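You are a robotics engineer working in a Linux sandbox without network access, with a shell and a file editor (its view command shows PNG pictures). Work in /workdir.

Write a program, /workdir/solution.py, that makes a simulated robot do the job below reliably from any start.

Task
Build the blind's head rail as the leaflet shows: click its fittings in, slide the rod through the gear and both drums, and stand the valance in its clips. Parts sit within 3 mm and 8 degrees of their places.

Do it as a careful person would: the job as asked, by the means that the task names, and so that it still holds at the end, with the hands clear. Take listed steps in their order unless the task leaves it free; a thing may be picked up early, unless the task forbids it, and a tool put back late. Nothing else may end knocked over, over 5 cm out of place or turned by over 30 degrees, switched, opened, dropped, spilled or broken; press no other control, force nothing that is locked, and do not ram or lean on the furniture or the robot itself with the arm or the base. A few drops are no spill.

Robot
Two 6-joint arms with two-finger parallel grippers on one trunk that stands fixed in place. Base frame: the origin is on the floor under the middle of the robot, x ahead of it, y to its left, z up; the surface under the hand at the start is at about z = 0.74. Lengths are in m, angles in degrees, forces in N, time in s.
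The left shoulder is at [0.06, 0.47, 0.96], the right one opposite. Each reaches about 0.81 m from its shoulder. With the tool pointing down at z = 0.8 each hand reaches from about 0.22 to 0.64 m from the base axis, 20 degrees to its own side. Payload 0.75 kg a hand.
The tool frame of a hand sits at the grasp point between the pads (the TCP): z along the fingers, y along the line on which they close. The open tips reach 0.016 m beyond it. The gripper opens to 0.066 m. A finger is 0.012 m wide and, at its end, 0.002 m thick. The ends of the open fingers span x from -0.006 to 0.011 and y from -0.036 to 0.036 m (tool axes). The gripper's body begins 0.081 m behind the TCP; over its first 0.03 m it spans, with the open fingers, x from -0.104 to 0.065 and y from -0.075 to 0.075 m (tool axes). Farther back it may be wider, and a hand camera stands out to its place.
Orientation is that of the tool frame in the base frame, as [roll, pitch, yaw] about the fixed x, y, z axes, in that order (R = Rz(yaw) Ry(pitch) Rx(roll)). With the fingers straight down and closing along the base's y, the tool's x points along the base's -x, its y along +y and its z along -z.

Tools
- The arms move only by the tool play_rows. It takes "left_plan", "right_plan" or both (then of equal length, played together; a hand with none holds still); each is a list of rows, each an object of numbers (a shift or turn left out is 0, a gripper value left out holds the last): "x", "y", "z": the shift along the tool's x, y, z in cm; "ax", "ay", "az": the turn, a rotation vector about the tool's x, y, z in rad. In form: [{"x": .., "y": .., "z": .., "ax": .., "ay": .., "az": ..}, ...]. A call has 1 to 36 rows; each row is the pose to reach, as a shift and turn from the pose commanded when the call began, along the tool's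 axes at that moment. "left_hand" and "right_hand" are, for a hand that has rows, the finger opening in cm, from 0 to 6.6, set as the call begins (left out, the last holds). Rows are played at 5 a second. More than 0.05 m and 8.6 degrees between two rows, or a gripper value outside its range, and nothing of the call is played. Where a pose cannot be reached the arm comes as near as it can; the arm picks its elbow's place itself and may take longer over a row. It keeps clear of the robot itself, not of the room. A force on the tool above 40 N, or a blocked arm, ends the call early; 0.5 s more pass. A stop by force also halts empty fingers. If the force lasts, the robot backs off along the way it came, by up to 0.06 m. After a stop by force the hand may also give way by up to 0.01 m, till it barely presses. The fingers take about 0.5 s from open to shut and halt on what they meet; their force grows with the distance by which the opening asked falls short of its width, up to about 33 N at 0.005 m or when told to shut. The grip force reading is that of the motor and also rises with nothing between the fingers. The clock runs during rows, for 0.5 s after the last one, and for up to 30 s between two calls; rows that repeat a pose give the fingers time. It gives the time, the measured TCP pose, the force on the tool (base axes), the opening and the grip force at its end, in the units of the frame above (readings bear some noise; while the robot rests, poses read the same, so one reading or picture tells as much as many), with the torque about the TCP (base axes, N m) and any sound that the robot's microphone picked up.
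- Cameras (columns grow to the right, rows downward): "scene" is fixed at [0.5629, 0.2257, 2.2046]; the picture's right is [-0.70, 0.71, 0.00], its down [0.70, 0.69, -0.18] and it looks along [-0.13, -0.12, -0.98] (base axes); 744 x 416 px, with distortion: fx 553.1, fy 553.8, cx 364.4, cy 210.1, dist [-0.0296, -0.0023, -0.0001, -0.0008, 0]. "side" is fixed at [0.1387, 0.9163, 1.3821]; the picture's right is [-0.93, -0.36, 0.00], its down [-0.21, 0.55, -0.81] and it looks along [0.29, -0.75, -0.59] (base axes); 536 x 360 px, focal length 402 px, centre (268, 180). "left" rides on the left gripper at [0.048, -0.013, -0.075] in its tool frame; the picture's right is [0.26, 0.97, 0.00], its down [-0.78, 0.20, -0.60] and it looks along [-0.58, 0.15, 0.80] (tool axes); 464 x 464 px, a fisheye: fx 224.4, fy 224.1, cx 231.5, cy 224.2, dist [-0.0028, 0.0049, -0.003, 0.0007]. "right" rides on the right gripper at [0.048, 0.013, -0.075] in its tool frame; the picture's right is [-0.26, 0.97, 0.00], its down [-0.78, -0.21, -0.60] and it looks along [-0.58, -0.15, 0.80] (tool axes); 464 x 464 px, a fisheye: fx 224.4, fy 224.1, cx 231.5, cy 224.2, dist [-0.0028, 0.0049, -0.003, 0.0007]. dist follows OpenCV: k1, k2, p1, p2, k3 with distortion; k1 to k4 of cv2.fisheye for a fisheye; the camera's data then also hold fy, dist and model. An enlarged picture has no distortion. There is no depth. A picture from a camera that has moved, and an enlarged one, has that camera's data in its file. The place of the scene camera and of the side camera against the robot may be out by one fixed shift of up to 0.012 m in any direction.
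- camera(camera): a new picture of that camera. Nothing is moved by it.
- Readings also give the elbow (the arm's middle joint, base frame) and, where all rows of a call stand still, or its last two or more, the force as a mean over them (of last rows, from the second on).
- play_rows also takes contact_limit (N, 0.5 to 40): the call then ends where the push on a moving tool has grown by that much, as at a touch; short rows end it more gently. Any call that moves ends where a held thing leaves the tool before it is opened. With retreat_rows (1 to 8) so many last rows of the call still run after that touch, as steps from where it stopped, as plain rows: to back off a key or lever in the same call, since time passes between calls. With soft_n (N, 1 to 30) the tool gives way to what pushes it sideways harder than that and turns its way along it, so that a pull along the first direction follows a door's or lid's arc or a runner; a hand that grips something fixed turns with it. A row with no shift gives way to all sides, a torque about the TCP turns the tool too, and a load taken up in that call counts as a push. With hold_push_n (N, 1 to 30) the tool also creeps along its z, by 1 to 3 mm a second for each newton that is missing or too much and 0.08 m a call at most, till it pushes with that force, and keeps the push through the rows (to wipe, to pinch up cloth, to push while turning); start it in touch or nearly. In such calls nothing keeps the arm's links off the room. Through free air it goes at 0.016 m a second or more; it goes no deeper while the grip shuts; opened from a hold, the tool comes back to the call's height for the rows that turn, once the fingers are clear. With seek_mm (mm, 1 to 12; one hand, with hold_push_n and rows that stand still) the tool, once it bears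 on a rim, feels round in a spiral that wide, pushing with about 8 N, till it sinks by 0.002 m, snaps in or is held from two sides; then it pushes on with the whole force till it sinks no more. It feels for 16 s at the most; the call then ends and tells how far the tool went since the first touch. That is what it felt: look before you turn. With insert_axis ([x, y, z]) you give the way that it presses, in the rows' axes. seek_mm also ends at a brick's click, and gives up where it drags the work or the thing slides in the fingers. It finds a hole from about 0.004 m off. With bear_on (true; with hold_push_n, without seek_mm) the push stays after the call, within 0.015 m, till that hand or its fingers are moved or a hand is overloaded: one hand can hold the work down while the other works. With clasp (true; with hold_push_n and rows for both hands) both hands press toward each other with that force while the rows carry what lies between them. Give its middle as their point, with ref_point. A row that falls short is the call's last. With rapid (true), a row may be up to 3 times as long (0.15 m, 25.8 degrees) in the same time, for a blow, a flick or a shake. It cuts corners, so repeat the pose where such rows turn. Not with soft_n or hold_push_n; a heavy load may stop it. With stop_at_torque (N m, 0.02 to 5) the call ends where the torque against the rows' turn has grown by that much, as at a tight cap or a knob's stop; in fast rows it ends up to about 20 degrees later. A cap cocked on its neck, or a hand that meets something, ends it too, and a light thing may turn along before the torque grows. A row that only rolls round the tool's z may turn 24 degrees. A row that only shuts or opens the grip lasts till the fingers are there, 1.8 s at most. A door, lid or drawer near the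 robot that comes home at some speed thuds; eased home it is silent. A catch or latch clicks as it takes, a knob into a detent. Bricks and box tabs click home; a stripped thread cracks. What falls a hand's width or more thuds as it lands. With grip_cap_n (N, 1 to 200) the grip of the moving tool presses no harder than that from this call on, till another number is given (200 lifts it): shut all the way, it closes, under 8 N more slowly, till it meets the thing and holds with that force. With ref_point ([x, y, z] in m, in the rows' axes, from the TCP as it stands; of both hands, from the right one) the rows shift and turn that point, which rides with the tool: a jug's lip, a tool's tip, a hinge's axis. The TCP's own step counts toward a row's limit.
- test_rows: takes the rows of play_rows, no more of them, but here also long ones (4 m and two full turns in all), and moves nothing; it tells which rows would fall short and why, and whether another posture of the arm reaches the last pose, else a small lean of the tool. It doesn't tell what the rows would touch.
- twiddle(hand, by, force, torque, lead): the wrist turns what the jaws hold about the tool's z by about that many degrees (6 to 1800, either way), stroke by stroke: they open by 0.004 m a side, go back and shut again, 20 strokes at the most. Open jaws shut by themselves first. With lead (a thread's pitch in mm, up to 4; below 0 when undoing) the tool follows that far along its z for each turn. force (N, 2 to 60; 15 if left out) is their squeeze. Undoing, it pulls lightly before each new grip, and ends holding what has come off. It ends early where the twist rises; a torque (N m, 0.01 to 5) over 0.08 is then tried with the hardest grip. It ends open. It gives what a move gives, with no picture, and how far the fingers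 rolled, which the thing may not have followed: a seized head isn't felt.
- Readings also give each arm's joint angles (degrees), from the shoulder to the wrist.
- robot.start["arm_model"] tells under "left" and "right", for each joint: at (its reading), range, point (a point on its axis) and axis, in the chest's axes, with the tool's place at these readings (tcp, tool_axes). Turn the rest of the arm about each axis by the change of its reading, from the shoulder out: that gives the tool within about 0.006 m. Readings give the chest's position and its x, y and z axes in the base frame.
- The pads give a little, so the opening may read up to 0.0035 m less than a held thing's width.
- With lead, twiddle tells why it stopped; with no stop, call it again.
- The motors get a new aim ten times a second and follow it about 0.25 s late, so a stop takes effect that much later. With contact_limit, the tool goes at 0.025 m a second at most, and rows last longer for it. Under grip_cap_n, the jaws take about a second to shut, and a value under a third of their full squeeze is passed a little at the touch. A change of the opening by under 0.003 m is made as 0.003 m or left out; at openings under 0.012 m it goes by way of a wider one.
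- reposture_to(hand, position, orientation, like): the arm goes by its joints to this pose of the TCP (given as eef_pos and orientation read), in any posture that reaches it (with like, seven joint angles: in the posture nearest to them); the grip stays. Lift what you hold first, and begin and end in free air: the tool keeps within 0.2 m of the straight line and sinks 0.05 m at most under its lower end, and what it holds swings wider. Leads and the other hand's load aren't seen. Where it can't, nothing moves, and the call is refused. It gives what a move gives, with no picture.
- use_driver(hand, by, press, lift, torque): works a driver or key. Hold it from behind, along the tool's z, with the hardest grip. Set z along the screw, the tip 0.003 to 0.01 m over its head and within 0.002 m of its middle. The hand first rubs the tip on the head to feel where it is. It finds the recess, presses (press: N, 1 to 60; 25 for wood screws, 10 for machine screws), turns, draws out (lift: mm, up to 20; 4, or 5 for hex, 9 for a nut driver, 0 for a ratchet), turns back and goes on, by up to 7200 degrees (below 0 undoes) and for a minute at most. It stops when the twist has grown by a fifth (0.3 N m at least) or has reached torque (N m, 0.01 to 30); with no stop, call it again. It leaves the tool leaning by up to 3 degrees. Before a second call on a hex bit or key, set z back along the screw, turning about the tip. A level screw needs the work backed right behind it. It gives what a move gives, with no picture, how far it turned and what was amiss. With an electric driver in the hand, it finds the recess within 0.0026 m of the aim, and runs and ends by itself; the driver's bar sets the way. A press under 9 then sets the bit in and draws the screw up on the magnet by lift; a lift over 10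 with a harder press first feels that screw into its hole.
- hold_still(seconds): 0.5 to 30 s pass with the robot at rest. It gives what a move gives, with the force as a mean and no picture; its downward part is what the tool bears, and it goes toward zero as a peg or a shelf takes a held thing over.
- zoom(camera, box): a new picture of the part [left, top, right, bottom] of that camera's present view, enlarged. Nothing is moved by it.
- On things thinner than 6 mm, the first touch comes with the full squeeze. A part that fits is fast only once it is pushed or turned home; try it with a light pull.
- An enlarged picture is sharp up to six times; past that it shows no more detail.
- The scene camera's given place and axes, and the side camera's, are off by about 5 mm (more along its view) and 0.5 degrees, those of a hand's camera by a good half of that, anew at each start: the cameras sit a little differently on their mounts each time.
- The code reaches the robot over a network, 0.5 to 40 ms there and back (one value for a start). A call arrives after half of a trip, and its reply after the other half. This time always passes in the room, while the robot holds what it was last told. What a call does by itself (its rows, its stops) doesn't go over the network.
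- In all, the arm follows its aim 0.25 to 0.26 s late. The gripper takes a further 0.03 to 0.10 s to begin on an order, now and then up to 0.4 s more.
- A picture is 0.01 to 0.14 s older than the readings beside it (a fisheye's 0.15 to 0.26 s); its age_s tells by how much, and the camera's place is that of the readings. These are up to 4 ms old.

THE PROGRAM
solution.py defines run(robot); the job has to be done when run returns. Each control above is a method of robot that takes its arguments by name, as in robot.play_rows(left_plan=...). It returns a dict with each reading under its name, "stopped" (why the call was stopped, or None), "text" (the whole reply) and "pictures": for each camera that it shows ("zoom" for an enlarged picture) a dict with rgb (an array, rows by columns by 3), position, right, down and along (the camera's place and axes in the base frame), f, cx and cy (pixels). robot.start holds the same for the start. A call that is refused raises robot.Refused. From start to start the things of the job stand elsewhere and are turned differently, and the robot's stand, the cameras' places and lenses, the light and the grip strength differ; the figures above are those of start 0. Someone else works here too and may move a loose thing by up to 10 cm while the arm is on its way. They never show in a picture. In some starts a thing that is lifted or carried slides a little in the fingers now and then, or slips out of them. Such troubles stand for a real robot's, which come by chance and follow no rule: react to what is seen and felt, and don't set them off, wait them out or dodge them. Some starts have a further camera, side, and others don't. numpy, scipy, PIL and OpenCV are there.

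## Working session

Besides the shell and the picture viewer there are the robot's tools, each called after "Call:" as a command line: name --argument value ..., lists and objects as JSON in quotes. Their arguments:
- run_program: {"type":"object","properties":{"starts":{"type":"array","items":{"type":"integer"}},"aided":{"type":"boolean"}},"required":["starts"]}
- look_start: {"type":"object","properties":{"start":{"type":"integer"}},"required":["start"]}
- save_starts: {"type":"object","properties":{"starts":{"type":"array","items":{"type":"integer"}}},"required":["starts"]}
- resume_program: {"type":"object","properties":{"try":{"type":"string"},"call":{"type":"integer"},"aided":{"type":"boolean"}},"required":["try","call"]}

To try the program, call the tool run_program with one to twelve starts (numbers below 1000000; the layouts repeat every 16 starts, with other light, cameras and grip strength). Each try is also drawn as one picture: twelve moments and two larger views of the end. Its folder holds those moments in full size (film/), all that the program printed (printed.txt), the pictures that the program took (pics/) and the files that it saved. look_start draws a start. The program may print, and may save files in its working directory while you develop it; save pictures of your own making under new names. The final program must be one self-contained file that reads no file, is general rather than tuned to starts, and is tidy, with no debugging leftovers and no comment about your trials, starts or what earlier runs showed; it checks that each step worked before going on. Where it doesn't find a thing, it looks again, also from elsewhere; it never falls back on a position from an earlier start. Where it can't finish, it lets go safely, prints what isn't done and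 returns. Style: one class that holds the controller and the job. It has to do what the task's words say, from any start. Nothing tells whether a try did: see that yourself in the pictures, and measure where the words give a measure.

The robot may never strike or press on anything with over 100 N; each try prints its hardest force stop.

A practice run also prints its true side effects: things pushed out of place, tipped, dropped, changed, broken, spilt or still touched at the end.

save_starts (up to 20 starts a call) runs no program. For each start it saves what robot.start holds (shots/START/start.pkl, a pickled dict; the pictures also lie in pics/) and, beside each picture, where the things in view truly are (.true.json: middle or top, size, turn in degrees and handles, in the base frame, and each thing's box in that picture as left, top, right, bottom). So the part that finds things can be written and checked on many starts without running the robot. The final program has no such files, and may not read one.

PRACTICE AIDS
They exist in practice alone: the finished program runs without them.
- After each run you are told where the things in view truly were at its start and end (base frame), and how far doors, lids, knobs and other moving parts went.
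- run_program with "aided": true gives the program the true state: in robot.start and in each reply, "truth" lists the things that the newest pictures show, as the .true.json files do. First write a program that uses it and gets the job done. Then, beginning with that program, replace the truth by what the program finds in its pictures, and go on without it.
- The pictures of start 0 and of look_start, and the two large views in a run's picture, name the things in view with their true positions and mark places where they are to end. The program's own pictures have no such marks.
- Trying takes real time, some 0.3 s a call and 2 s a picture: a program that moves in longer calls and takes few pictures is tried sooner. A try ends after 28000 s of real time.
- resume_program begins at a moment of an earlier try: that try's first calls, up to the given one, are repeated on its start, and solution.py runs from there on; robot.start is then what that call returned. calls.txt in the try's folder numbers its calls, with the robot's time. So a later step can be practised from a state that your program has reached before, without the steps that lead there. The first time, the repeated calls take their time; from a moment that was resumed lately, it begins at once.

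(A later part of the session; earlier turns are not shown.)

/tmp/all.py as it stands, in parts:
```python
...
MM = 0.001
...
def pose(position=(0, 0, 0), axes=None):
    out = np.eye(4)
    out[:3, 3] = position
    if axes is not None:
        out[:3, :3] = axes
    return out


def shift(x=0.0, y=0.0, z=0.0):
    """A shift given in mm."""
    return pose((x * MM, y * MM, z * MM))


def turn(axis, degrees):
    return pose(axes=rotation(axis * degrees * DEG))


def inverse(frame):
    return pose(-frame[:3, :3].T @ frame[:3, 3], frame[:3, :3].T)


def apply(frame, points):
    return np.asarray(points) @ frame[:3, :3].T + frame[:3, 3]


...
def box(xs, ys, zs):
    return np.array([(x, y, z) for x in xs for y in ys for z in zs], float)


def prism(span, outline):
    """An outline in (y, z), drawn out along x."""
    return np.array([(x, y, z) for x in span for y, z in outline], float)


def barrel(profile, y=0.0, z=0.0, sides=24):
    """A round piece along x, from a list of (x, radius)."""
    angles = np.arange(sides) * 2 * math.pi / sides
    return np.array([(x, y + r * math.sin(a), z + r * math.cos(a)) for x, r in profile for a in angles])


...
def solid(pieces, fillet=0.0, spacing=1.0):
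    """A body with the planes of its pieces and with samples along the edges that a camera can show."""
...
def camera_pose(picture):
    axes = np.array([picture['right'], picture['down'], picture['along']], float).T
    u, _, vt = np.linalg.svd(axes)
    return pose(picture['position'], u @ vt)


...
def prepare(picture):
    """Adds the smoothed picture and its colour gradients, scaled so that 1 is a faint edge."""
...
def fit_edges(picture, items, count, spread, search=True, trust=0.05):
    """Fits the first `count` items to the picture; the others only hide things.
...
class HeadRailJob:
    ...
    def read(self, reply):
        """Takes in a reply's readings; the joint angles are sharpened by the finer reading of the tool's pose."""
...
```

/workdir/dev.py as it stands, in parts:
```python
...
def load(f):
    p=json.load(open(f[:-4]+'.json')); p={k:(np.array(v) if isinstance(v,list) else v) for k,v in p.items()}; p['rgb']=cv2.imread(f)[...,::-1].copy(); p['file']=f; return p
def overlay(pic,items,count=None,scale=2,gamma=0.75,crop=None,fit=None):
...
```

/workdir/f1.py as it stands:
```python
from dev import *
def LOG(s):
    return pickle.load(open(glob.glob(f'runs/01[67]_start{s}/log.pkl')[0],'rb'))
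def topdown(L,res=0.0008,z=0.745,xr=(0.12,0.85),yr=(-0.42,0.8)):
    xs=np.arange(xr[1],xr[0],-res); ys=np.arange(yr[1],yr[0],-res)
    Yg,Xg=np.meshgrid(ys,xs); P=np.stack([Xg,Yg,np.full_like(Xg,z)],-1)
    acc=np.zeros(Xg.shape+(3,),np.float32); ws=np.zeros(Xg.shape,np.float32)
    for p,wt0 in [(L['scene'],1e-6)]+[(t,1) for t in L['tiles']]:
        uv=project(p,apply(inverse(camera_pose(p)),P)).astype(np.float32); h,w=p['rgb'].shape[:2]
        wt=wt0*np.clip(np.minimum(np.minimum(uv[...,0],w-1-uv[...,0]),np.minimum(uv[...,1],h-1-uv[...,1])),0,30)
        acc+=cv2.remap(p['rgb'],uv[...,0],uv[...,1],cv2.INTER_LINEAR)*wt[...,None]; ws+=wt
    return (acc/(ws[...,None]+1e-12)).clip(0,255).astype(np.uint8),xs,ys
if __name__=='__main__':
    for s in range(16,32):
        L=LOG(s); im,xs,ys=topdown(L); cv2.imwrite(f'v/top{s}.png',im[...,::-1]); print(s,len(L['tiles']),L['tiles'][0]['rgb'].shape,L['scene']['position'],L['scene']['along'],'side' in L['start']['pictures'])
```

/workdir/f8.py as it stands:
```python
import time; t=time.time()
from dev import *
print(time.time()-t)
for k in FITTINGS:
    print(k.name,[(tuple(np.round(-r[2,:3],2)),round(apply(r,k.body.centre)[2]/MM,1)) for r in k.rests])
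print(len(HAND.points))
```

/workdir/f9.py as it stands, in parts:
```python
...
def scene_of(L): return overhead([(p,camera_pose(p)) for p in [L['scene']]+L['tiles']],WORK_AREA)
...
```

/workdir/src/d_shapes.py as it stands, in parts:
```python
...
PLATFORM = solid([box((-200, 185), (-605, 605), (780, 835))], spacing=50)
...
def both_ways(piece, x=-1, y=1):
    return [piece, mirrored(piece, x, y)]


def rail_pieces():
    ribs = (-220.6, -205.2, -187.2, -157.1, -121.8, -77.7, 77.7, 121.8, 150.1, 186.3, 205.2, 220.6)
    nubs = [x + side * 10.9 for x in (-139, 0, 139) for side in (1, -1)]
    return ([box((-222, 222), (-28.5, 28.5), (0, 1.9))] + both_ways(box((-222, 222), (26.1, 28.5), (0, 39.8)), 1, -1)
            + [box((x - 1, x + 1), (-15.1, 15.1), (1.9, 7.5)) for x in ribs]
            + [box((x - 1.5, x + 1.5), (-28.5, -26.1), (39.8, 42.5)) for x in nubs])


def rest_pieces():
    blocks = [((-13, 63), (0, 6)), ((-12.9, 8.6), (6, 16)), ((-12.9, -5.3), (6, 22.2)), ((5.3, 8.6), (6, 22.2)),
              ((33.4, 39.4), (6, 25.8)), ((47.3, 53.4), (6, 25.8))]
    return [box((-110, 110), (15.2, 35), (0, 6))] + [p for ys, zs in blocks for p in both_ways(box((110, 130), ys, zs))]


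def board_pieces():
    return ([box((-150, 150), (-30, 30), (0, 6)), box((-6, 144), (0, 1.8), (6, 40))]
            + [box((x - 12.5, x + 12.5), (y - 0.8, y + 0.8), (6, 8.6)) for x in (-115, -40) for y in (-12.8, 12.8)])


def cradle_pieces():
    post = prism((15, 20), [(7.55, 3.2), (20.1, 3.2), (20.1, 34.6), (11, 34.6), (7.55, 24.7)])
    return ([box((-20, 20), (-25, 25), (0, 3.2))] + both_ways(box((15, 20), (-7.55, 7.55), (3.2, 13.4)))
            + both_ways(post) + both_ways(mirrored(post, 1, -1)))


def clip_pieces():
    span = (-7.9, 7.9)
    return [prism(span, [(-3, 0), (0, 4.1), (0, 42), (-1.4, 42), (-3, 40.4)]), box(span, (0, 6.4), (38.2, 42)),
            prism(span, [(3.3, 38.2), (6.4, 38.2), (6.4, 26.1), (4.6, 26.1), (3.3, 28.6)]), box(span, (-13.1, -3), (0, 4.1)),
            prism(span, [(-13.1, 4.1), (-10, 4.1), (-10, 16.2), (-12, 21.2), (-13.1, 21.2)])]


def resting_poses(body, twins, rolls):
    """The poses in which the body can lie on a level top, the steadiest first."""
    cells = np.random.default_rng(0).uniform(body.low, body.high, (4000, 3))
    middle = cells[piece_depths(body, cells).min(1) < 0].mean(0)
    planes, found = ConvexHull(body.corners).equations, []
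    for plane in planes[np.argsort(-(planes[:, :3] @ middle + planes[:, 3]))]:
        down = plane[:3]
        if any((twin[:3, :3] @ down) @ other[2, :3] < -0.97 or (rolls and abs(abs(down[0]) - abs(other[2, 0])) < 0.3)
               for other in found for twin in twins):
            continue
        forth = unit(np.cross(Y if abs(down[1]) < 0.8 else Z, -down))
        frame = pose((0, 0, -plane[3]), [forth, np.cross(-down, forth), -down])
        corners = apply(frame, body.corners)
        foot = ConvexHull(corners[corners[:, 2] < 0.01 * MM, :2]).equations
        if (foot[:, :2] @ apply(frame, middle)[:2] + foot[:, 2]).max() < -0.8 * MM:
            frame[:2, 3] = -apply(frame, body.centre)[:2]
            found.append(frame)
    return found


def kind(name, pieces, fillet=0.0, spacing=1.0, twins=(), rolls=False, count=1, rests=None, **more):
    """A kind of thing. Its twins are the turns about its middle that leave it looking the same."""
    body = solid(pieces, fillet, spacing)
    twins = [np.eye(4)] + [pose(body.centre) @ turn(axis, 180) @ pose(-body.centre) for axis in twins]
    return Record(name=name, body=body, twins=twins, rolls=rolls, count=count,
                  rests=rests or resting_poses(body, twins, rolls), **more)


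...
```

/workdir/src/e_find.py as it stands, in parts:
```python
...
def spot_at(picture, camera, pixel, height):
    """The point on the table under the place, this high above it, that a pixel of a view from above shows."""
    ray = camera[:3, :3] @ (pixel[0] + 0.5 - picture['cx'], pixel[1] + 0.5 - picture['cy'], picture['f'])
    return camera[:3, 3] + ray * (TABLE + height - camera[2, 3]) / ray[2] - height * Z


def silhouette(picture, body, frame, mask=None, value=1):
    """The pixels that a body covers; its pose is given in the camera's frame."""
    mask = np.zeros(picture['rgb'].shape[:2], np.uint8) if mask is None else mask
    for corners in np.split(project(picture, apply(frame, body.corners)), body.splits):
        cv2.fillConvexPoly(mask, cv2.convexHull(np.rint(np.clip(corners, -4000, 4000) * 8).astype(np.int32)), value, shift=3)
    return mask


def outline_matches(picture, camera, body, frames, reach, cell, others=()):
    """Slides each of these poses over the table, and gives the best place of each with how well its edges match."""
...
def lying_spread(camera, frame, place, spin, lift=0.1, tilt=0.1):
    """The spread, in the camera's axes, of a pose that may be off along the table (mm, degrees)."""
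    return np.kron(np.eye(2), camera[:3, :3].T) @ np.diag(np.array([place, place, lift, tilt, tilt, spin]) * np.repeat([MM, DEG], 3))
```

View /workdir/v/m.png

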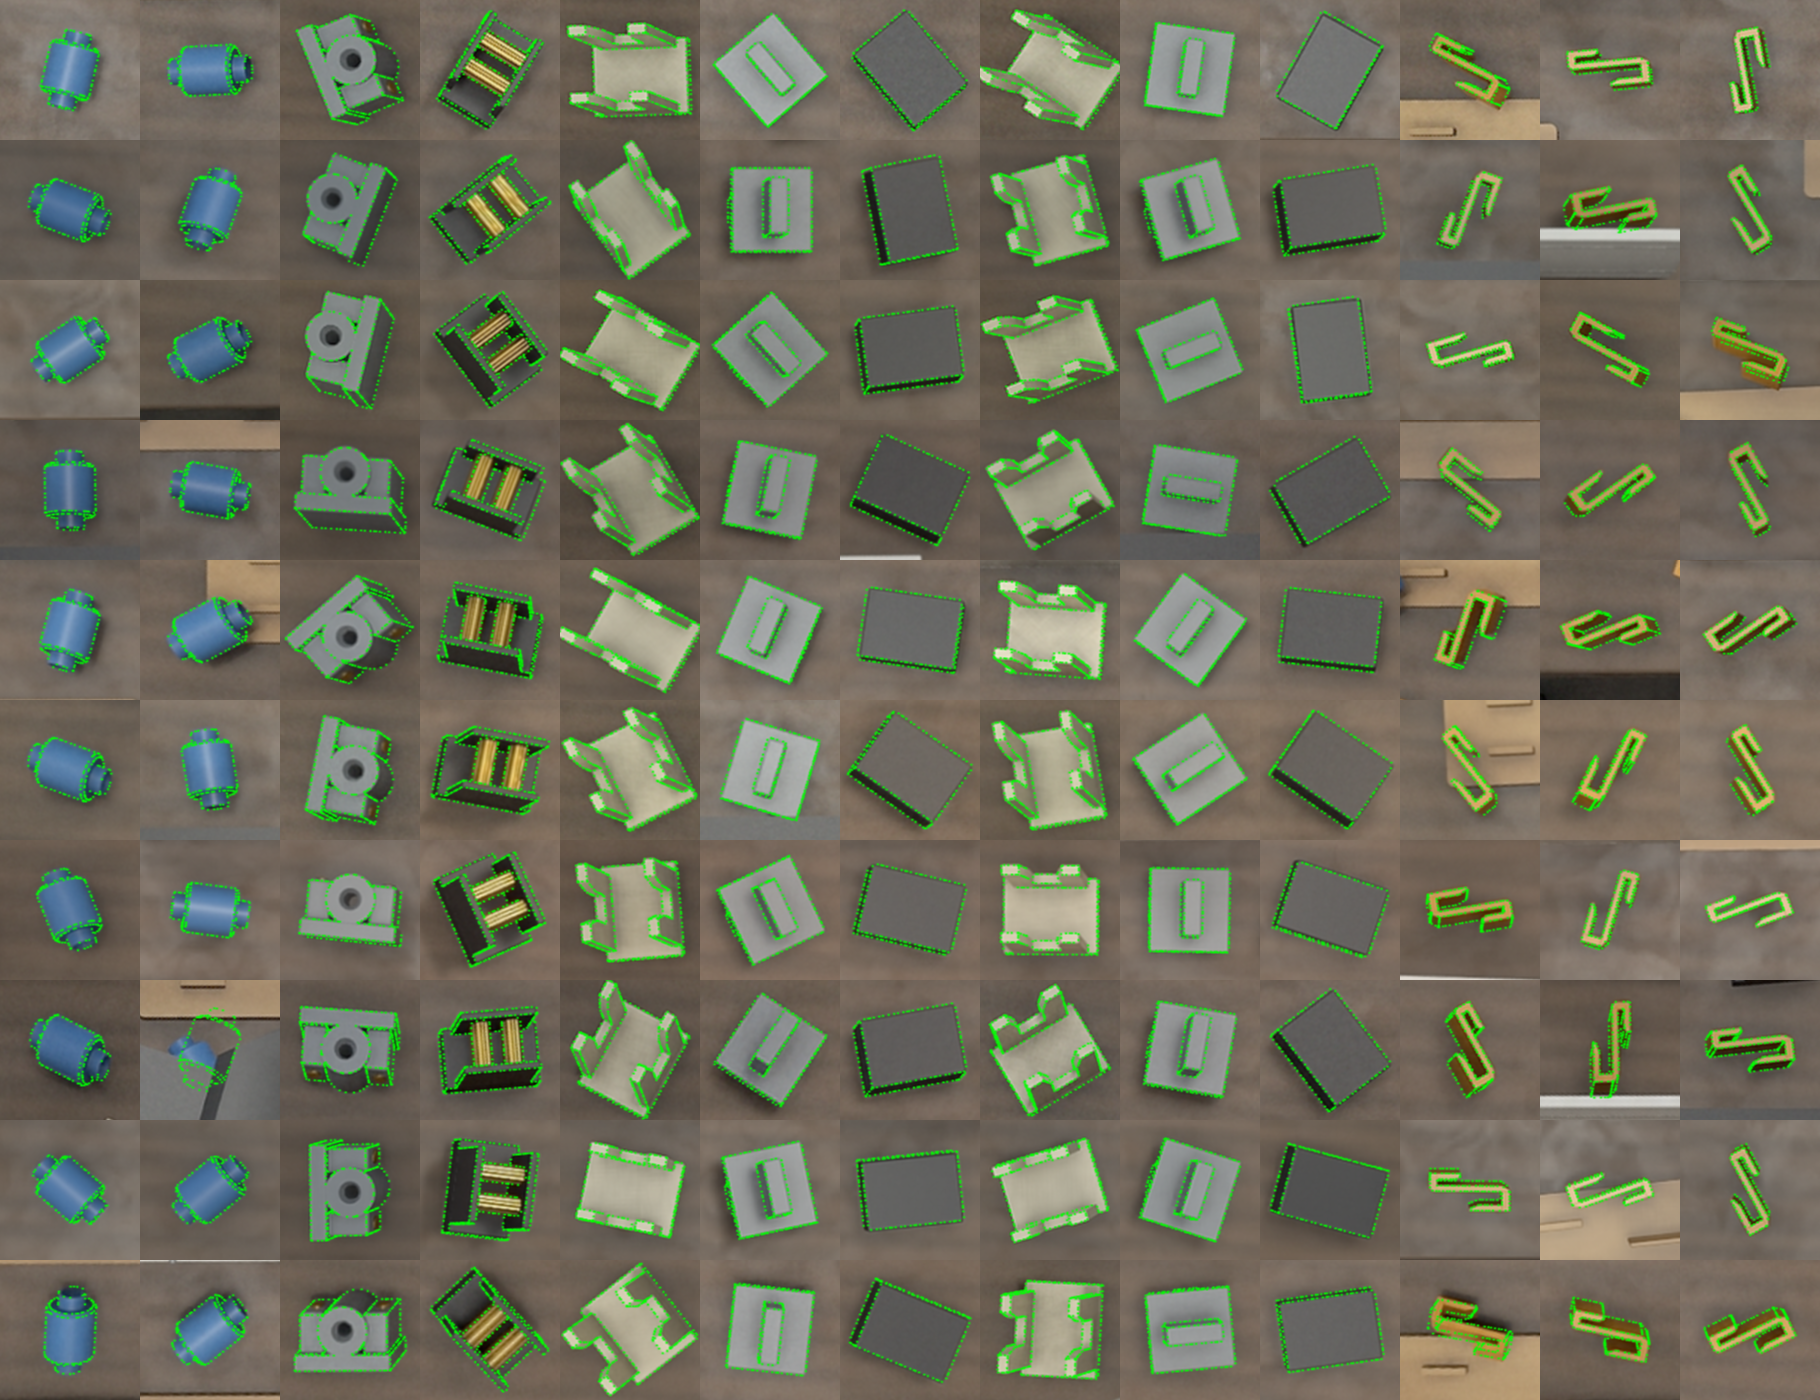

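```bash
cd /workdir; python3 - <<'EOF'
s=open('src/d_shapes.py').read()
a=s.index('def kind(')
s=s[:a]+'''def kind(name, pieces, tint, fillet=0.0, spacing=1.0, twins=(), rolls=False, count=1, rests=None):
    """A kind of thing. Its twins are the turns about its middle that leave it looking the same."""
    body = solid(pieces, fillet, spacing)
    twins = [np.eye(4)] + [pose(body.centre) @ turn(axis, 180) @ pose(-body.centre) for axis in twins]
    return Record(name=name, body=body, tint=np.float32(tint), twins=twins, rolls=rolls, count=count,
                  long=body.radius > 0.1, rests=rests or resting_poses(body, twins, rolls))


# A tint is the colour against the table's, as (brightness, red, blue) in logarithms, followed by their spreads.
WHITE, WOOD = [(0.6, -0.13, 0.09), (0.4, 0.05, 0.07)], [(0.4, 0.08, -0.2), (0.35, 0.06, 0.1)]
GREY, BLACK = [(0.4, -0.18, 0.16), (0.35, 0.05, 0.06)], [(-0.25, -0.12, 0.12), (0.45, 0.06, 0.07)]
CREAM, BLUE = [(0.67, -0.1, -0.01), (0.3, 0.04, 0.06)], [(0.0, -0.58, 0.52), (0.45, 0.2, 0.16)]
ORANGE = [(0.1, 0.25, -0.55), (0.6, 0.12, 0.22)]

LEVEL = [np.eye(4)]
RAIL = kind('head rail', rail_pieces(), WHITE, 0.3, 1.5, rests=LEVEL)
REST = kind('rest', rest_pieces(), WOOD, 0.0, 1.5, rests=LEVEL)
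BOARD = kind('board', board_pieces(), WOOD, 0.0, 1.5, rests=LEVEL)
LEAFLET = kind('leaflet', [prism((-210, 210), [(0, 0), (148, 257), (149, 256.4), (1, 0)])], WHITE, 0.0, 3.0, rests=LEVEL)
ROD = kind('tilt rod', [barrel([(-176, 1.5), (-168, 3.46), (168, 3.46), (176, 1.5)], sides=6)], GREY, 0.0, 1.5,
           (X, Y, Z), rolls=True, rests=[shift(z=3) @ turn(X, 30)])
VALANCE = kind('valance', [box((-225, 225), (-3, 3), (0, 52))], WHITE, 0.3, 1.5, (Z,), rests=LEVEL)
GEAR = kind('tilt gear', [box((-13, 13), (-25, 25), (0, 8.4)), barrel([(-13, 13), (13, 13)], 0, 20.6)]
            + both_ways(box((-11.2, 11.2), (10.7, 22.8), (8.4, 28.8)), 1, -1), GREY, 0.8, twins=(Z,))
LOCK = kind('cord lock', [box((-16, 16), (-25, 25), (0, 8.3))] + both_ways(box((12.3, 16), (-20, 20), (8.3, 31.7)))
            + both_ways(barrel([(-12.3, 4.8), (12.3, 4.8)], 8.1, 23.6, 16), 1, -1), BLACK, 0.5, twins=(Z,))
CRADLE = kind('drum cradle', cradle_pieces(), CREAM, 0.3, twins=(Z,), count=2)
DRUM = kind('ladder drum', [barrel([(-20, 7), (20, 7)]), barrel([(-13.5, 11.6), (-12, 13), (12, 13), (13.5, 11.6)])],
            BLUE, twins=(X, Y, Z), rolls=True, count=2, rests=[shift(z=13), shift(z=20) @ turn(Y, 90)])
COVER = kind('drum cover', [box((-21, 21), (-22, 22), (7.3, 9.7)), box((-4.9, 4.9), (-14.7, 14.7), (9.7, 19.8))]
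             + both_ways(prism((15, 20), [(-9.2, 7.3), (9.2, 7.3), (-7, 0), (7, 0)])), GREY, 0.3, twins=(Z,), count=2)
PLATE = kind('end plate', [box((-5.5, 5.5), (-25.5, 25.5), (0, 36.7))], BLACK, 0.3, twins=(X, Y, Z), count=2)
CLIP = kind('valance clip', clip_pieces(), ORANGE, 0.2, 0.7, count=3)
FITTINGS = [GEAR, LOCK, CRADLE, DRUM, COVER, PLATE, CLIP]
'''
s=s.replace("def resting_poses(body, twins, rolls):","def resting_poses(body, twins):").replace("resting_poses(body, twins, rolls))","resting_poses(body, twins))")
s=s.replace("""        if any((twin[:3, :3] @ down) @ other[2, :3] < -0.97 or (rolls and abs(abs(down[0]) - abs(other[2, 0])) < 0.3)
               for other in found for twin in twins):""","""        if any((twin[:3, :3] @ down) @ other[2, :3] < -0.97 for other in found for twin in twins):""")
open('src/d_shapes.py','w').write(s)
EOF
cat >> src/e_find.py <<'EOF'


def tints(picture):
    """Each pixel's colour against the table's around it."""
    if 'tints' not in picture:
        red, green, blue = np.log(prepare(picture)['smooth'][::2, ::2] + 4).transpose(2, 0, 1)
        colour = np.stack([(red + green + blue) / 3, red - green, blue - green], -1)
        valid = picture['valid'][::2, ::2]
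        small, known = colour[::4, ::4], valid[::4, ::4]
        points = small[known][::7] / (0.25, 0.03, 0.04)
        table = np.broadcast_to(points[np.argmax([(np.abs(points - p).max(1) < 1).sum() for p in points[::20]]) * 20]
                                * (0.25, 0.03, 0.04), small.shape)
        for _ in range(2):
            weight = (known & (np.abs(small - table) < (0.35, 0.06, 0.08)).all(2)).astype(np.float32)[..., None]
            table = ((cv2.GaussianBlur(small * weight, (0, 0), 10) + 0.01 * table)
                     / (cv2.GaussianBlur(weight, (0, 0), 10)[..., None] + 0.01))
        picture['tints'] = (colour - cv2.resize(table.astype(np.float32), colour.shape[1::-1])) * valid[..., None]
    return picture['tints']


def likeness(picture, kind):
    """How much each pixel, at half the picture's size, has this kind's colour rather than the table's."""
    colour = tints(picture)
    own = np.exp(-(((colour - kind.tint[0]) / kind.tint[1]) ** 2).sum(2) / 4)
    return own * (1 - np.exp(-((colour / np.float32([0.25, 0.04, 0.05])) ** 2).sum(2) / 3))


def colour_spots(picture, camera, kind, free, most):
    """Places and turns at which a patch of this kind's colour and size stands out from what is around it."""
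    field = cv2.resize(likeness(picture, kind) * free[::2, ::2], None, fx=0.5, fy=0.5, interpolation=cv2.INTER_AREA)
    middle = np.array(field.shape[::-1]) * 2
    spot = spot_at(picture, camera, middle, 0)
    best, turns = np.zeros_like(field), np.zeros_like(field)
    for yaw in range(-126, -53, 4) if kind.long else range(0, 180, 30):
        shape = silhouette(picture, kind.body, inverse(camera) @ pose(spot) @ turn(Z, yaw) @ kind.rests[0])
        shape = cv2.resize(shape.astype(np.float32), field.shape[::-1], interpolation=cv2.INTER_AREA)
        ring = cv2.dilate(shape, np.ones((9, 9), np.uint8)) - cv2.dilate(shape, np.ones((3, 3), np.uint8))
        left, top, width, height = cv2.boundingRect(np.vstack([cv2.findNonZero(ring), [[middle // 4]]]).astype(np.int32))
        kernel = (shape / shape.sum() - ring / ring.sum())[top:top + height, left:left + width]
        score = cv2.filter2D(field, -1, kernel, anchor=tuple(int(v) for v in middle // 4 - (left, top)),
                             borderType=cv2.BORDER_CONSTANT)
        turns[score > best], best = yaw, np.maximum(best, score)
    spots = []
    while len(spots) < most and best.max() > 0.08:
        v, u = np.unravel_index(best.argmax(), best.shape)
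        spots.append((spot_at(picture, camera, (4 * u + 2, 4 * v + 2), 0), float(turns[v, u])))
        cv2.circle(best, (int(u), int(v)), 9, 0, -1)
    return spots


def sighting(picture, camera, kind, spot, yaw, others):
    """The pose near a spot in which this kind of thing explains the picture best, or None."""
    back, found = inverse(camera), []
    yaws = yaw + np.arange(-4, 4.1, 1) if kind.long else range(0, 180 if kind.rolls else 360, 10)
    for rest in kind.rests:
        frames = [pose(spot) @ turn(Z, angle) @ rest for angle in yaws]
        for match, frame in outline_matches(picture, camera, kind.body, frames, 0.045 if kind.long else 0.02, 2, others)[:3]:
            found.append((match, frame, rest))
    best = None
    for match, frame, rest in sorted(found, key=lambda one: -one[0])[:6]:
        fit = fit_edges(picture, [(kind.body, back @ frame), *others], 1, lying_spread(camera, frame, 2, 1 if kind.long else 6), False)
        if fit is not None:
            shape = silhouette(picture, kind.body, fit.frames[0])
            colour = float(likeness(picture, kind)[shape[::2, ::2] > 0].mean()) if shape[::2, ::2].any() else 0.0
            merit = math.sqrt(fit.amount[0]) * (fit.found[0] - 0.22) * min(colour / 0.3, 1)
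            if best is None or merit > best.merit:
                best = Record(kind=kind, frame=camera @ fit.frames[0], found=fit.found[0], colour=colour, merit=merit, shape=shape)
    return best


def find_things(picture, camera, wanted, known):
    """Looks for the wanted kinds (one entry for each thing) apart from the known things, a list of (body, pose)."""
    back, wanted = inverse(camera), list(wanted)
    others, taken = [(body, back @ frame) for body, frame in known], np.zeros(picture['rgb'].shape[:2], np.uint8)
    for body, frame in others:
        if body is not BOARD.body:
            silhouette(picture, body, frame, taken)
    free = (cv2.dilate(taken, np.ones((5, 5), np.uint8)) == 0) & picture['valid']
    sightings = []
    for kind in {id(kind): kind for kind in wanted}.values():
        for spot, yaw in colour_spots(picture, camera, kind, free, 2 if kind.long else kind.count + 3):
            near = [item for item, (body, frame) in zip(others, known)
                    if np.linalg.norm(apply(frame, body.centre) - spot) < body.radius + 0.1]
            sightings.append(sighting(picture, camera, kind, spot, yaw, near))
    found = []
    for seen in sorted(filter(None, sightings), key=lambda seen: -seen.merit):
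        fresh = (seen.shape > taken).sum() > 0.6 * seen.shape.sum()
        if fresh and seen.merit > 1.0 and any(kind is seen.kind for kind in wanted):
            wanted.pop([kind is seen.kind for kind in wanted].index(True))
            taken |= seen.shape
            found.append(seen)
    return found
EOF
cat > f11.py <<'EOF'
from f9 import *
D=pickle.load(open('det.pkl','rb'))
for s in map(int,sys.argv[1:]) if sys.argv[1:] else range(16,32):
    L=LOG(s); pic=scene_of(L); C=camera_pose(pic); t0=time.time()
    known=[(PLATFORM,np.eye(4))]
    big=find_things(pic,C,[RAIL,BOARD,REST,LEAFLET],known); t1=time.time()
    known+=[(f.kind.body,f.frame) for f in big]
    for f in big:
        if f.kind is REST: known+=[(VALANCE.body,f.frame@shift(0,43.3,6)),(ROD.body,f.frame@shift(0,0,19)@turn(X,30))]
    small=find_things(pic,C,[k for k in FITTINGS for _ in range(k.count)],known)
    txt=[]
    for f in big+small:
        d=min([np.linalg.norm(apply(f.frame,f.kind.body.centre)-apply(F,f.kind.body.centre)) for n,F,*_ in D[s] if n==f.kind.name] or [0])/MM
        txt.append(f"{f.kind.name.split()[-1][:4]}:{f.merit:.1f}/{f.found:.2f}/{f.colour:.1f}"+(f'!{d:.0f}' if d>2 else ''))
    print(s,round(t1-t0,1),round(time.time()-t1,1),len(big),len(small),' '.join(txt))
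    cv2.imwrite(f'v/det{s}.png',overlay(pic,[(b,inverse(C)@F) for b,F in known[1:]+[(f.kind.body,f.frame) for f in small]],scale=1))
EOF
python3 f11.py
```

```text
16 1.3 8.5 3 12 boar:11.1/0.65/0.8 rail:8.1/0.53/0.8 rest:6.7/0.48/0.7 clip:6.2/0.82/0.4 clip:6.2/0.82/0.5 crad:6.0/0.61/0.7 cove:5.9/0.71/0.9 crad:5.3/0.56/0.7 cove:5.3/0.65/0.8 clip:4.3/0.57/0.7 plat:4.2/0.63/0.9!3 gear:3.7/0.48/0.6 plat:3.4/0.54/0.9 drum:3.1/0.51/0.8 drum:1.4/0.37/0.8
17 1.2 8.0 4 12 boar:10.2/0.62/0.8 rail:8.7/0.55/0.8 leaf:8.4/0.72/0.9 rest:7.3/0.49/0.7 clip:6.4/0.83/0.5 crad:5.9/0.57/0.8 crad:5.4/0.55/0.8 plat:5.2/0.71/0.8 cove:5.0/0.61/0.8 cove:4.4/0.57/0.8 clip:4.1/0.61/0.4 clip:3.7/0.55/0.5 gear:3.4/0.49/0.7 plat:3.3/0.53/0.8 drum:2.6/0.47/0.8 drum:2.3/0.44/0.8
18 1.1 7.8 4 12 boar:12.3/0.69/0.8 rail:9.3/0.57/0.8 rest:7.5/0.50/0.7 leaf:2.9/0.39/0.5 clip:6.1/0.72/0.7 crad:6.1/0.60/0.7 crad:5.8/0.59/0.8 cove:5.8/0.68/0.9 cove:4.9/0.64/0.9 clip:4.8/0.66/0.3 plat:4.3/0.71/0.8 lock:4.0/0.60/0.9!243 clip:3.1/0.52/0.6 gear:2.9/0.44/0.6 drum:2.6/0.49/0.8 drum:2.2/0.43/0.8
19 1.2 8.0 4 12 boar:9.7/0.59/0.8 rest:7.3/0.50/0.7 rail:7.3/0.50/0.8 leaf:4.0/0.44/0.6 crad:6.1/0.60/0.7 crad:5.5/0.56/0.8 cove:5.5/0.65/0.9 clip:5.2/0.72/0.6 clip:5.1/0.67/0.7 cove:4.7/0.61/0.8 clip:4.1/0.63/0.6 plat:3.9/0.63/0.9 plat:3.5/0.56/0.8 gear:2.7/0.42/0.6 drum:2.0/0.42/0.8 drum:1.9/0.42/0.8
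20 1.1 7.5 4 12 boar:9.1/0.57/0.8 rail:8.8/0.55/0.8 rest:8.0/0.52/0.7 leaf:3.7/0.43/0.7 crad:7.1/0.68/0.7 clip:6.4/0.85/0.4 cove:6.0/0.71/0.8 crad:5.9/0.58/0.7 cove:5.8/0.70/0.9 clip:5.5/0.66/0.6 plat:4.4/0.66/0.8 plat:4.1/0.61/0.9 clip:3.4/0.52/0.5 gear:3.2/0.46/0.6 drum:2.5/0.48/0.8 drum:1.8/0.39/0.8
21 1.1 7.7 4 12 leaf:8.8/0.74/0.8 boar:8.6/0.55/0.8 rail:7.4/0.50/0.8 rest:7.2/0.49/0.7 crad:5.9/0.59/0.7 crad:5.8/0.58/0.7 clip:5.6/0.77/0.6 cove:5.1/0.63/0.9 clip:4.9/0.73/0.7 clip:4.7/0.60/0.7 cove:3.7/0.58/0.7 plat:3.5/0.55/0.8 gear:3.4/0.46/0.7 plat:3.1/0.51/0.8 drum:2.3/0.46/0.8 drum:2.2/0.43/0.8
22 1.1 7.6 4 12 boar:13.3/0.73/0.8 rail:8.9/0.56/0.9 leaf:6.5/0.60/0.5 rest:5.9/0.47/0.7 crad:6.7/0.62/0.7 clip:6.2/0.90/0.3 crad:5.9/0.67/0.8 cove:5.5/0.67/0.8 cove:5.3/0.63/0.9 clip:4.7/0.66/0.5 plat:4.3/0.63/0.9 plat:4.1/0.61/0.9!2 gear:3.7/0.52/0.7 clip:3.1/0.60/0.2!80 drum:2.3/0.44/0.8 drum:1.8/0.40/0.7
23 1.1 7.3 4 10 boar:11.5/0.65/0.8 rail:10.0/0.60/0.8 rest:5.0/0.41/0.6 leaf:4.3/0.46/0.6 crad:6.7/0.62/0.6 crad:6.1/0.59/0.7 clip:5.4/0.67/0.4 plat:5.2/0.71/0.8 clip:4.8/0.62/0.5 cove:4.4/0.59/0.8 cove:4.4/0.57/0.9 plat:4.2/0.64/0.8 gear:3.2/0.45/0.7 drum:2.1/0.43/0.8
24 1.0 7.3 4 12 rail:13.9/0.78/0.9 boar:12.0/0.68/0.8 leaf:9.8/0.76/0.8 rest:7.7/0.54/0.7 crad:6.9/0.74/0.9 clip:6.8/0.87/0.5 crad:6.0/0.67/0.8 clip:5.4/0.73/0.5 cove:5.3/0.63/0.9 plat:4.8/0.68/0.9 cove:4.2/0.55/0.8 plat:3.9/0.58/0.7 drum:3.3/0.54/0.8 drum:3.3/0.54/0.8 gear:3.1/0.44/0.7 clip:1.2/0.38/0.2!55
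25 1.0 7.5 4 12 rail:12.3/0.69/0.9 boar:11.8/0.67/0.8 rest:3.2/0.36/0.6 leaf:1.4/0.28/0.4 crad:7.1/0.64/0.7 crad:6.8/0.64/0.7 clip:5.3/0.65/0.5 clip:5.2/0.65/0.5 plat:4.8/0.68/0.9 cove:4.7/0.58/0.9 gear:4.3/0.53/0.6 cove:4.2/0.56/0.9 plat:3.3/0.52/0.8 drum:3.3/0.54/0.8 drum:3.0/0.51/0.8 clip:2.2/0.50/0.3!96
26 1.1 8.0 4 12 rail:14.5/0.77/0.9 boar:11.5/0.66/0.8 leaf:8.3/0.72/0.7 rest:5.9/0.47/0.6 crad:6.6/0.71/0.7 crad:6.3/0.67/0.7 clip:6.2/0.72/0.5 clip:5.9/0.69/0.5 clip:5.7/0.74/0.4 cove:5.6/0.67/0.9 plat:5.2/0.71/0.8 cove:5.1/0.62/0.8 plat:4.5/0.65/0.6 drum:3.6/0.57/0.8 gear:3.4/0.47/0.7 drum:2.9/0.50/0.8
27 1.1 7.8 4 12 boar:12.9/0.72/0.8 rail:10.1/0.60/0.9 rest:7.7/0.52/0.7 leaf:3.3/0.40/0.5 crad:7.0/0.68/0.8 cove:6.0/0.68/0.9 crad:5.9/0.66/0.8 cove:5.8/0.72/0.9 plat:5.4/0.73/0.8 clip:5.3/0.65/0.6 clip:5.2/0.72/0.6 gear:4.9/0.63/0.8 clip:4.1/0.61/0.5 plat:3.9/0.59/0.8!2 drum:2.9/0.52/0.8 drum:2.5/0.46/0.8
28 1.1 8.1 4 11 boar:7.7/0.52/0.8 rail:6.3/0.46/0.8 rest:5.5/0.43/0.7 leaf:4.8/0.50/0.6 crad:6.4/0.65/0.8 clip:5.7/0.78/0.6 crad:5.4/0.54/0.7 clip:5.4/0.75/0.6 cove:4.3/0.57/0.9 clip:4.3/0.57/0.6 gear:4.2/0.58/0.8 cove:3.6/0.50/0.8 plat:3.3/0.52/0.9 plat:3.1/0.53/0.8 drum:2.0/0.43/0.8
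29 1.1 7.5 4 12 boar:10.0/0.60/0.7 leaf:5.5/0.54/0.6 rest:4.6/0.39/0.7 rail:4.5/0.39/0.8 clip:5.7/0.78/0.6 cove:5.7/0.69/0.8 clip:5.7/0.78/0.6 crad:5.5/0.66/0.9 cove:5.2/0.63/0.9 crad:5.0/0.52/0.8 plat:3.7/0.56/0.8 clip:3.7/0.58/0.7 plat:3.4/0.54/0.9!2 drum:2.5/0.46/0.8 gear:2.2/0.38/0.7 drum:1.5/0.37/0.8
30 1.1 7.3 4 13 rail:11.7/0.69/0.9 leaf:10.9/0.83/0.8 boar:10.1/0.61/0.8 rest:6.3/0.49/0.7 crad:6.2/0.69/0.8 clip:6.0/0.79/0.5 crad:5.3/0.60/0.7 clip:5.1/0.70/0.6 plat:4.9/0.68/0.7 plat:4.8/0.68/0.8 clip:4.6/0.60/0.5 gear:4.2/0.57/0.8 cove:4.1/0.55/0.8 cove:4.0/0.54/0.8 drum:2.7/0.50/0.8 drum:2.7/0.49/0.8 lock:1.0/0.36/0.9!478
31 1.0 7.0 4 12 boar:9.2/0.57/0.8 rail:7.8/0.52/0.8 rest:6.9/0.49/0.7 leaf:2.2/0.35/0.7 crad:6.2/0.61/0.7 cove:5.9/0.71/0.9 crad:5.8/0.58/0.7 cove:5.6/0.67/0.9 clip:5.1/0.63/0.6 clip:4.6/0.61/0.5 plat:4.4/0.63/0.8 plat:4.3/0.62/0.9 gear:3.9/0.51/0.7 clip:3.4/0.50/0.7 drum:2.8/0.49/0.8 drum:2.1/0.49/0.7
```

```bash
cd /workdir; python3 - <<'EOF'
s=open('src/d_shapes.py').read()
s=s.replace("""        if (foot[:, :2] @ apply(frame, middle)[:2] + foot[:, 2]).max() < -0.8 * MM:
            frame[:2, 3] = -apply(frame, body.centre)[:2]
            found.append(frame)
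    return found
""","""        margin = -(foot[:, :2] @ apply(frame, middle)[:2] + foot[:, 2]).max()
        if margin > 0.8 * MM:
            frame[:2, 3] = -apply(frame, body.centre)[:2]
            found.append((margin / apply(frame, middle)[2], frame))
    return [frame for _, frame in sorted(found, key=lambda one: -one[0])]
""").replace("for other in found for twin","for _, other in found for twin")
s=s.replace("ORANGE = [(0.1, 0.25, -0.55), (0.6, 0.12, 0.22)]","ORANGE, JET = [(0.15, 0.25, -0.6), (0.55, 0.12, 0.2)], [(-0.65, -0.04, 0.05), (0.35, 0.06, 0.12)]")
s=s.replace("23.6, 16), 1, -1), BLACK,","23.6, 16), 1, -1), JET,")
open('src/d_shapes.py','w').write(s)
s=open('src/e_find.py').read()
a=s.index('def sighting'); b=s.index('def find_things')
s=s[:a]+'''def near_board(known, point):
    """Whether a small thing at this point may be lying on the board or leaning on it."""
    return any(body is BOARD.body and (np.abs(apply(inverse(frame), point)[:2]) < body.high[:2] + 0.028).all()
               for body, frame in known)


def sighting(picture, camera, kind, spot, yaw, known):
    """The pose near a spot in which this kind of thing explains the picture best, or None."""
    back, best = inverse(camera), None
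    others = [(body, back @ frame) for body, frame in known if body is not BOARD.body
              and np.linalg.norm(apply(frame, body.centre) - spot) < body.radius + 0.1]
    yaws = yaw + np.arange(-6, 6.1, 1) if kind.long else range(0, 180 if kind.rolls else 360, 10)
    leaning = not kind.long and near_board(known, spot)
    for rest in kind.rests:
        frames = [pose(spot + leaning * 0.003 * Z) @ turn(Z, angle) @ rest for angle in yaws]
        matches = outline_matches(picture, camera, kind.body, frames, 0.06 if kind.long else 0.02, 2, others)
        for match, frame in matches[:6 if leaning else 3]:
            if match < 0.15 or (best and match < 0.8 * best.match):
                break
            spread = lying_spread(camera, frame, 2, 1 if kind.long else 6, *((3, 10) if leaning else ()))
            fit = fit_edges(picture, [(kind.body, back @ frame), *others], 1, spread, leaning or kind.long)
            if fit is not None:
                shape = silhouette(picture, kind.body, fit.frames[0])
                colour = float((likeness(picture, kind) * shape[::2, ::2]).sum() / (shape[::2, ::2].sum() + 1))
                merit = math.sqrt(fit.amount[0]) * (fit.found[0] - 0.22) * min(colour / 0.35, 1)
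                if best is None or merit > best.merit:
                    best = Record(kind=kind, frame=camera @ fit.frames[0], found=fit.found[0], colour=colour, merit=merit,
                                  match=match, shape=shape, leaning=leaning)
    return best


def find_things(picture, camera, wanted, known):
    """Looks for the wanted kinds (one entry for each thing) apart from the known things, a list of (body, pose)."""
    wanted, taken = list(wanted), np.zeros(picture['rgb'].shape[:2], np.uint8)
    for body, frame in known:
        if body is not BOARD.body:
            silhouette(picture, body, inverse(camera) @ frame, taken)
    free = (cv2.dilate(taken, np.ones((5, 5), np.uint8)) == 0) & picture['valid']
    sightings = [sighting(picture, camera, kind, spot, yaw, known) for kind in {id(kind): kind for kind in wanted}.values()
                 for spot, yaw in colour_spots(picture, camera, kind, free, 2 if kind.long else kind.count + 3)]
    found = []
    for seen in sorted(filter(None, sightings), key=lambda seen: -seen.merit):
        fresh = (seen.shape > taken).sum() > 0.6 * seen.shape.sum()
        if fresh and seen.merit > 1.2 and any(kind is seen.kind for kind in wanted):
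            wanted.pop([kind is seen.kind for kind in wanted].index(True))
            taken |= seen.shape
            found.append(seen)
    return found
'''
open('src/e_find.py','w').write(s)
EOF
python3 f8.py | sed 's/np.float64//g;s/[()]//g'; (python3 f11.py 16 17 18 19 20 21 22 23 > /tmp/a &  python3 f11.py 24 25 26 27 28 29 30 31 > /tmp/b; wait); cat /tmp/a /tmp/b
```

```text
0.4099886417388916
tilt gear [1.0, 0.0, 0.0, 13.0, -0.0, -0.0, -1.0, 16.8, -0.0, 0.99, 0.11, 24.0, 0.0, 0.22, 0.98, 16.7]
cord lock [-0.0, -0.0, -1.0, 15.8, 0.0, 0.0, 1.0, 15.8, 1.0, -0.0, -0.0, 16.0, -0.0, 0.98, 0.21, 22.9]
drum cradle [-0.0, -0.0, -1.0, 17.3, -0.0, -0.0, 1.0, 17.3, 1.0, 0.0, 0.0, 20.0, -0.0, 0.99, 0.15, 22.5]
ladder drum [-0.0, -0.0, -1.0, 13.0, 1.0, -0.0, -0.0, 20.0]
drum cover [-0.0, -0.0, -1.0, 9.9, 0.0, 0.0, 1.0, 9.9, -0.53, -0.0, 0.85, 11.0]
end plate [1.0, -0.0, -0.0, 5.5, -0.0, -0.0, -1.0, 18.4, 0.0, -1.0, 0.0, 25.5]
valance clip [-0.0, 0.96, -0.28, 7.9, 1.0, 0.0, 0.0, 7.9, -1.0, 0.0, 0.0, 7.9, -0.0, -0.89, 0.47, 8.7, -0.0, -1.0, 0.0, 9.8]
474
16 1.5 8.9 4 13 boar:11.1/0.65/0.8 rail:8.1/0.53/0.8 rest:6.7/0.48/0.7 leaf:6.4/0.60/0.7 clip:6.2/0.82/0.3 crad:6.0/0.61/0.7 cove:5.9/0.71/0.9 crad:5.3/0.56/0.7 cove:5.3/0.65/0.8 clip:4.7/0.59/0.7 clip:4.5/0.82/0.3 plat:4.2/0.63/0.8!3 gear:3.7/0.48/0.6 lock:3.5/0.46/0.3 plat:3.4/0.54/0.9 drum:3.1/0.51/0.8 drum:1.4/0.37/0.8
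17 1.6 8.4 4 13 boar:10.2/0.62/0.8 rail:8.7/0.55/0.8 leaf:8.4/0.72/0.9 rest:7.3/0.49/0.7 clip:6.4/0.83/0.4 crad:5.9/0.57/0.8 crad:5.4/0.55/0.8 plat:5.2/0.71/0.8 cove:5.0/0.61/0.8 cove:4.4/0.57/0.8 clip:3.7/0.55/0.4 clip:3.5/0.61/0.3 gear:3.4/0.49/0.7 plat:3.3/0.53/0.8 lock:3.2/0.46/0.4!7 drum:2.6/0.47/0.8 drum:2.3/0.44/0.8
18 1.6 8.9 4 13 boar:12.3/0.69/0.8 rail:9.2/0.57/0.8 rest:7.6/0.50/0.7 leaf:2.9/0.39/0.5 clip:6.1/0.72/0.6 crad:6.1/0.60/0.7 crad:5.8/0.59/0.8 cove:5.8/0.68/0.9 lock:5.1/0.56/0.4 cove:4.9/0.64/0.9 clip:4.6/0.66/0.7!2 plat:4.3/0.71/0.8 plat:3.7/0.57/0.9 gear:2.9/0.44/0.6 drum:2.6/0.49/0.8 clip:2.2/0.50/0.2!85 drum:2.2/0.43/0.8
19 1.6 8.1 4 13 boar:9.7/0.59/0.8 leaf:8.8/0.75/0.8 rest:7.3/0.50/0.7 rail:7.3/0.49/0.8 clip:6.7/0.85/0.6 crad:6.1/0.60/0.7 crad:5.5/0.56/0.8 cove:5.5/0.65/0.9 clip:5.2/0.72/0.5 clip:5.1/0.67/0.6 cove:4.7/0.61/0.8 plat:3.9/0.63/0.9 plat:3.5/0.56/0.8 lock:2.9/0.45/0.3 gear:2.7/0.42/0.6 drum:2.1/0.43/0.8!3 drum:1.9/0.41/0.8
20 1.4 8.1 4 12 boar:9.1/0.57/0.8 rail:8.8/0.55/0.8 rest:8.0/0.52/0.7 leaf:3.8/0.43/0.7 crad:7.1/0.68/0.7 clip:6.4/0.85/0.4 cove:6.0/0.71/0.8 crad:5.9/0.58/0.7 cove:5.8/0.70/0.9 clip:5.5/0.66/0.5 plat:4.4/0.66/0.8 plat:4.1/0.61/0.9 clip:3.9/0.55/0.5 gear:3.2/0.46/0.6 drum:2.4/0.46/0.8!4 drum:1.8/0.39/0.8
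21 1.5 8.5 4 13 leaf:8.8/0.74/0.8 boar:8.6/0.55/0.8 rail:7.4/0.50/0.8 rest:7.2/0.49/0.7 crad:5.9/0.59/0.7 crad:5.8/0.58/0.7 clip:5.6/0.74/0.7!2 clip:5.6/0.77/0.5 lock:5.4/0.57/0.4 cove:5.1/0.63/0.9 clip:4.7/0.60/0.6 cove:3.7/0.58/0.7 plat:3.5/0.55/0.8 gear:3.4/0.46/0.7 plat:3.1/0.51/0.8 drum:2.3/0.45/0.8 drum:2.2/0.43/0.8
22 1.5 7.4 4 13 boar:13.3/0.73/0.8 rail:9.0/0.56/0.9 leaf:6.5/0.60/0.5 rest:6.2/0.48/0.7 crad:6.7/0.62/0.7 crad:5.9/0.67/0.8 cove:5.5/0.67/0.8 lock:5.4/0.56/0.4 cove:5.3/0.63/0.9 plat:4.3/0.63/0.9 clip:4.2/0.62/0.4 plat:4.1/0.61/0.9!2 gear:3.7/0.52/0.7 clip:3.4/0.89/0.2 drum:2.3/0.44/0.8 drum:1.8/0.40/0.7 clip:1.7/0.59/0.1!82
23 1.4 7.9 4 12 boar:11.5/0.65/0.8 rail:10.0/0.60/0.8 rest:5.0/0.41/0.6 leaf:4.3/0.46/0.6 crad:6.7/0.62/0.6 crad:6.1/0.59/0.7 clip:5.4/0.67/0.4 plat:5.2/0.71/0.8 clip:4.8/0.62/0.4 lock:4.7/0.59/0.3 cove:4.4/0.59/0.8 cove:4.4/0.57/0.9 plat:4.2/0.64/0.8 gear:3.2/0.45/0.7 clip:2.2/0.58/0.2!93 drum:2.1/0.43/0.8
24 1.6 8.0 4 13 rail:13.9/0.78/0.9 boar:12.0/0.68/0.8 leaf:9.1/0.76/0.8 rest:7.7/0.54/0.7 crad:6.9/0.74/0.9 clip:6.8/0.87/0.4 crad:6.0/0.67/0.8 lock:5.9/0.60/0.4 clip:5.4/0.73/0.4 cove:5.3/0.63/0.9 plat:4.8/0.68/0.9 cove:4.2/0.55/0.8 plat:3.9/0.58/0.7 drum:3.3/0.54/0.8 drum:3.2/0.53/0.8 gear:3.1/0.44/0.7 clip:1.5/0.57/0.1!144
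25 1.4 8.3 4 12 rail:12.3/0.69/0.9 boar:11.8/0.67/0.8 leaf:4.5/0.41/0.4 rest:3.2/0.36/0.6 crad:7.1/0.64/0.7 crad:6.8/0.64/0.7 clip:5.3/0.65/0.5 clip:5.2/0.65/0.5 plat:4.8/0.68/0.9 cove:4.7/0.58/0.9 cove:4.2/0.56/0.9 gear:4.2/0.52/0.6 clip:3.5/0.58/0.5!4 plat:3.3/0.52/0.8 drum:3.3/0.54/0.8 drum:3.0/0.51/0.8
26 1.5 8.1 4 12 rail:14.5/0.77/0.9 boar:11.5/0.66/0.8 leaf:8.3/0.72/0.7 rest:6.6/0.50/0.6 crad:6.6/0.71/0.7 crad:6.3/0.67/0.7 clip:6.2/0.72/0.5 clip:5.9/0.69/0.4 cove:5.6/0.67/0.9 plat:5.2/0.71/0.8 cove:5.1/0.62/0.8 plat:4.5/0.65/0.6 drum:3.6/0.57/0.8 gear:3.4/0.47/0.7 clip:3.1/0.50/0.4!62 drum:2.9/0.50/0.7
27 1.6 7.3 4 12 boar:12.9/0.72/0.8 rail:10.1/0.60/0.9 rest:6.7/0.48/0.7 leaf:3.5/0.42/0.5 crad:7.0/0.68/0.8 cove:6.0/0.68/0.9 crad:5.9/0.66/0.8 cove:5.8/0.72/0.9 plat:5.4/0.73/0.8 clip:5.3/0.65/0.5 clip:5.3/0.72/0.5 gear:4.9/0.63/0.8 clip:4.1/0.61/0.4 plat:3.9/0.59/0.8!2 drum:2.9/0.52/0.8 drum:2.5/0.46/0.8
28 1.5 8.3 4 13 leaf:8.3/0.75/0.9 boar:7.7/0.52/0.8 rail:6.3/0.46/0.8 rest:5.4/0.43/0.7 crad:6.4/0.65/0.8 clip:6.0/0.80/0.5!3 clip:5.7/0.78/0.6 crad:5.4/0.54/0.7 cove:4.3/0.57/0.9 clip:4.3/0.57/0.5 gear:4.2/0.58/0.8 cove:3.6/0.50/0.8 plat:3.3/0.52/0.8 plat:3.1/0.53/0.8 drum:2.0/0.42/0.8!3 drum:2.0/0.43/0.7 lock:1.5/0.41/0.7!110
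29 1.6 8.2 4 12 boar:10.0/0.60/0.7 leaf:5.5/0.54/0.6 rail:4.4/0.39/0.8 rest:4.2/0.38/0.7 clip:6.3/0.82/0.8 clip:5.7/0.78/0.5 cove:5.7/0.69/0.8 clip:5.7/0.78/0.5 crad:5.5/0.66/0.9 cove:5.2/0.63/0.9 crad:5.0/0.52/0.8 plat:3.7/0.56/0.8 plat:3.4/0.54/0.9!2 drum:2.5/0.46/0.8 gear:2.2/0.38/0.7 drum:1.5/0.37/0.8
30 1.4 7.8 4 13 rail:11.8/0.69/0.9 leaf:10.9/0.83/0.8 boar:10.1/0.61/0.8 rest:6.2/0.48/0.7 crad:6.2/0.69/0.8 lock:6.1/0.61/0.4 clip:6.0/0.79/0.4 crad:5.3/0.60/0.7 clip:5.1/0.70/0.4 plat:4.9/0.68/0.7 plat:4.8/0.68/0.8 clip:4.5/0.59/0.5 gear:4.2/0.57/0.8 cove:4.1/0.55/0.8 cove:4.0/0.54/0.8 drum:2.7/0.50/0.8 drum:2.7/0.49/0.8
31 1.3 7.6 4 13 boar:9.1/0.57/0.8 leaf:8.4/0.72/0.8 rail:7.8/0.51/0.8 rest:6.9/0.49/0.7 crad:6.2/0.61/0.7 cove:5.9/0.71/0.9 crad:5.8/0.58/0.7 cove:5.6/0.67/0.9 clip:5.1/0.63/0.5 clip:4.6/0.61/0.5 plat:4.4/0.63/0.8 plat:4.3/0.62/0.9 gear:3.9/0.51/0.7 clip:3.4/0.50/0.6 lock:3.0/0.43/0.4 drum:2.8/0.49/0.8 drum:2.1/0.49/0.7
```

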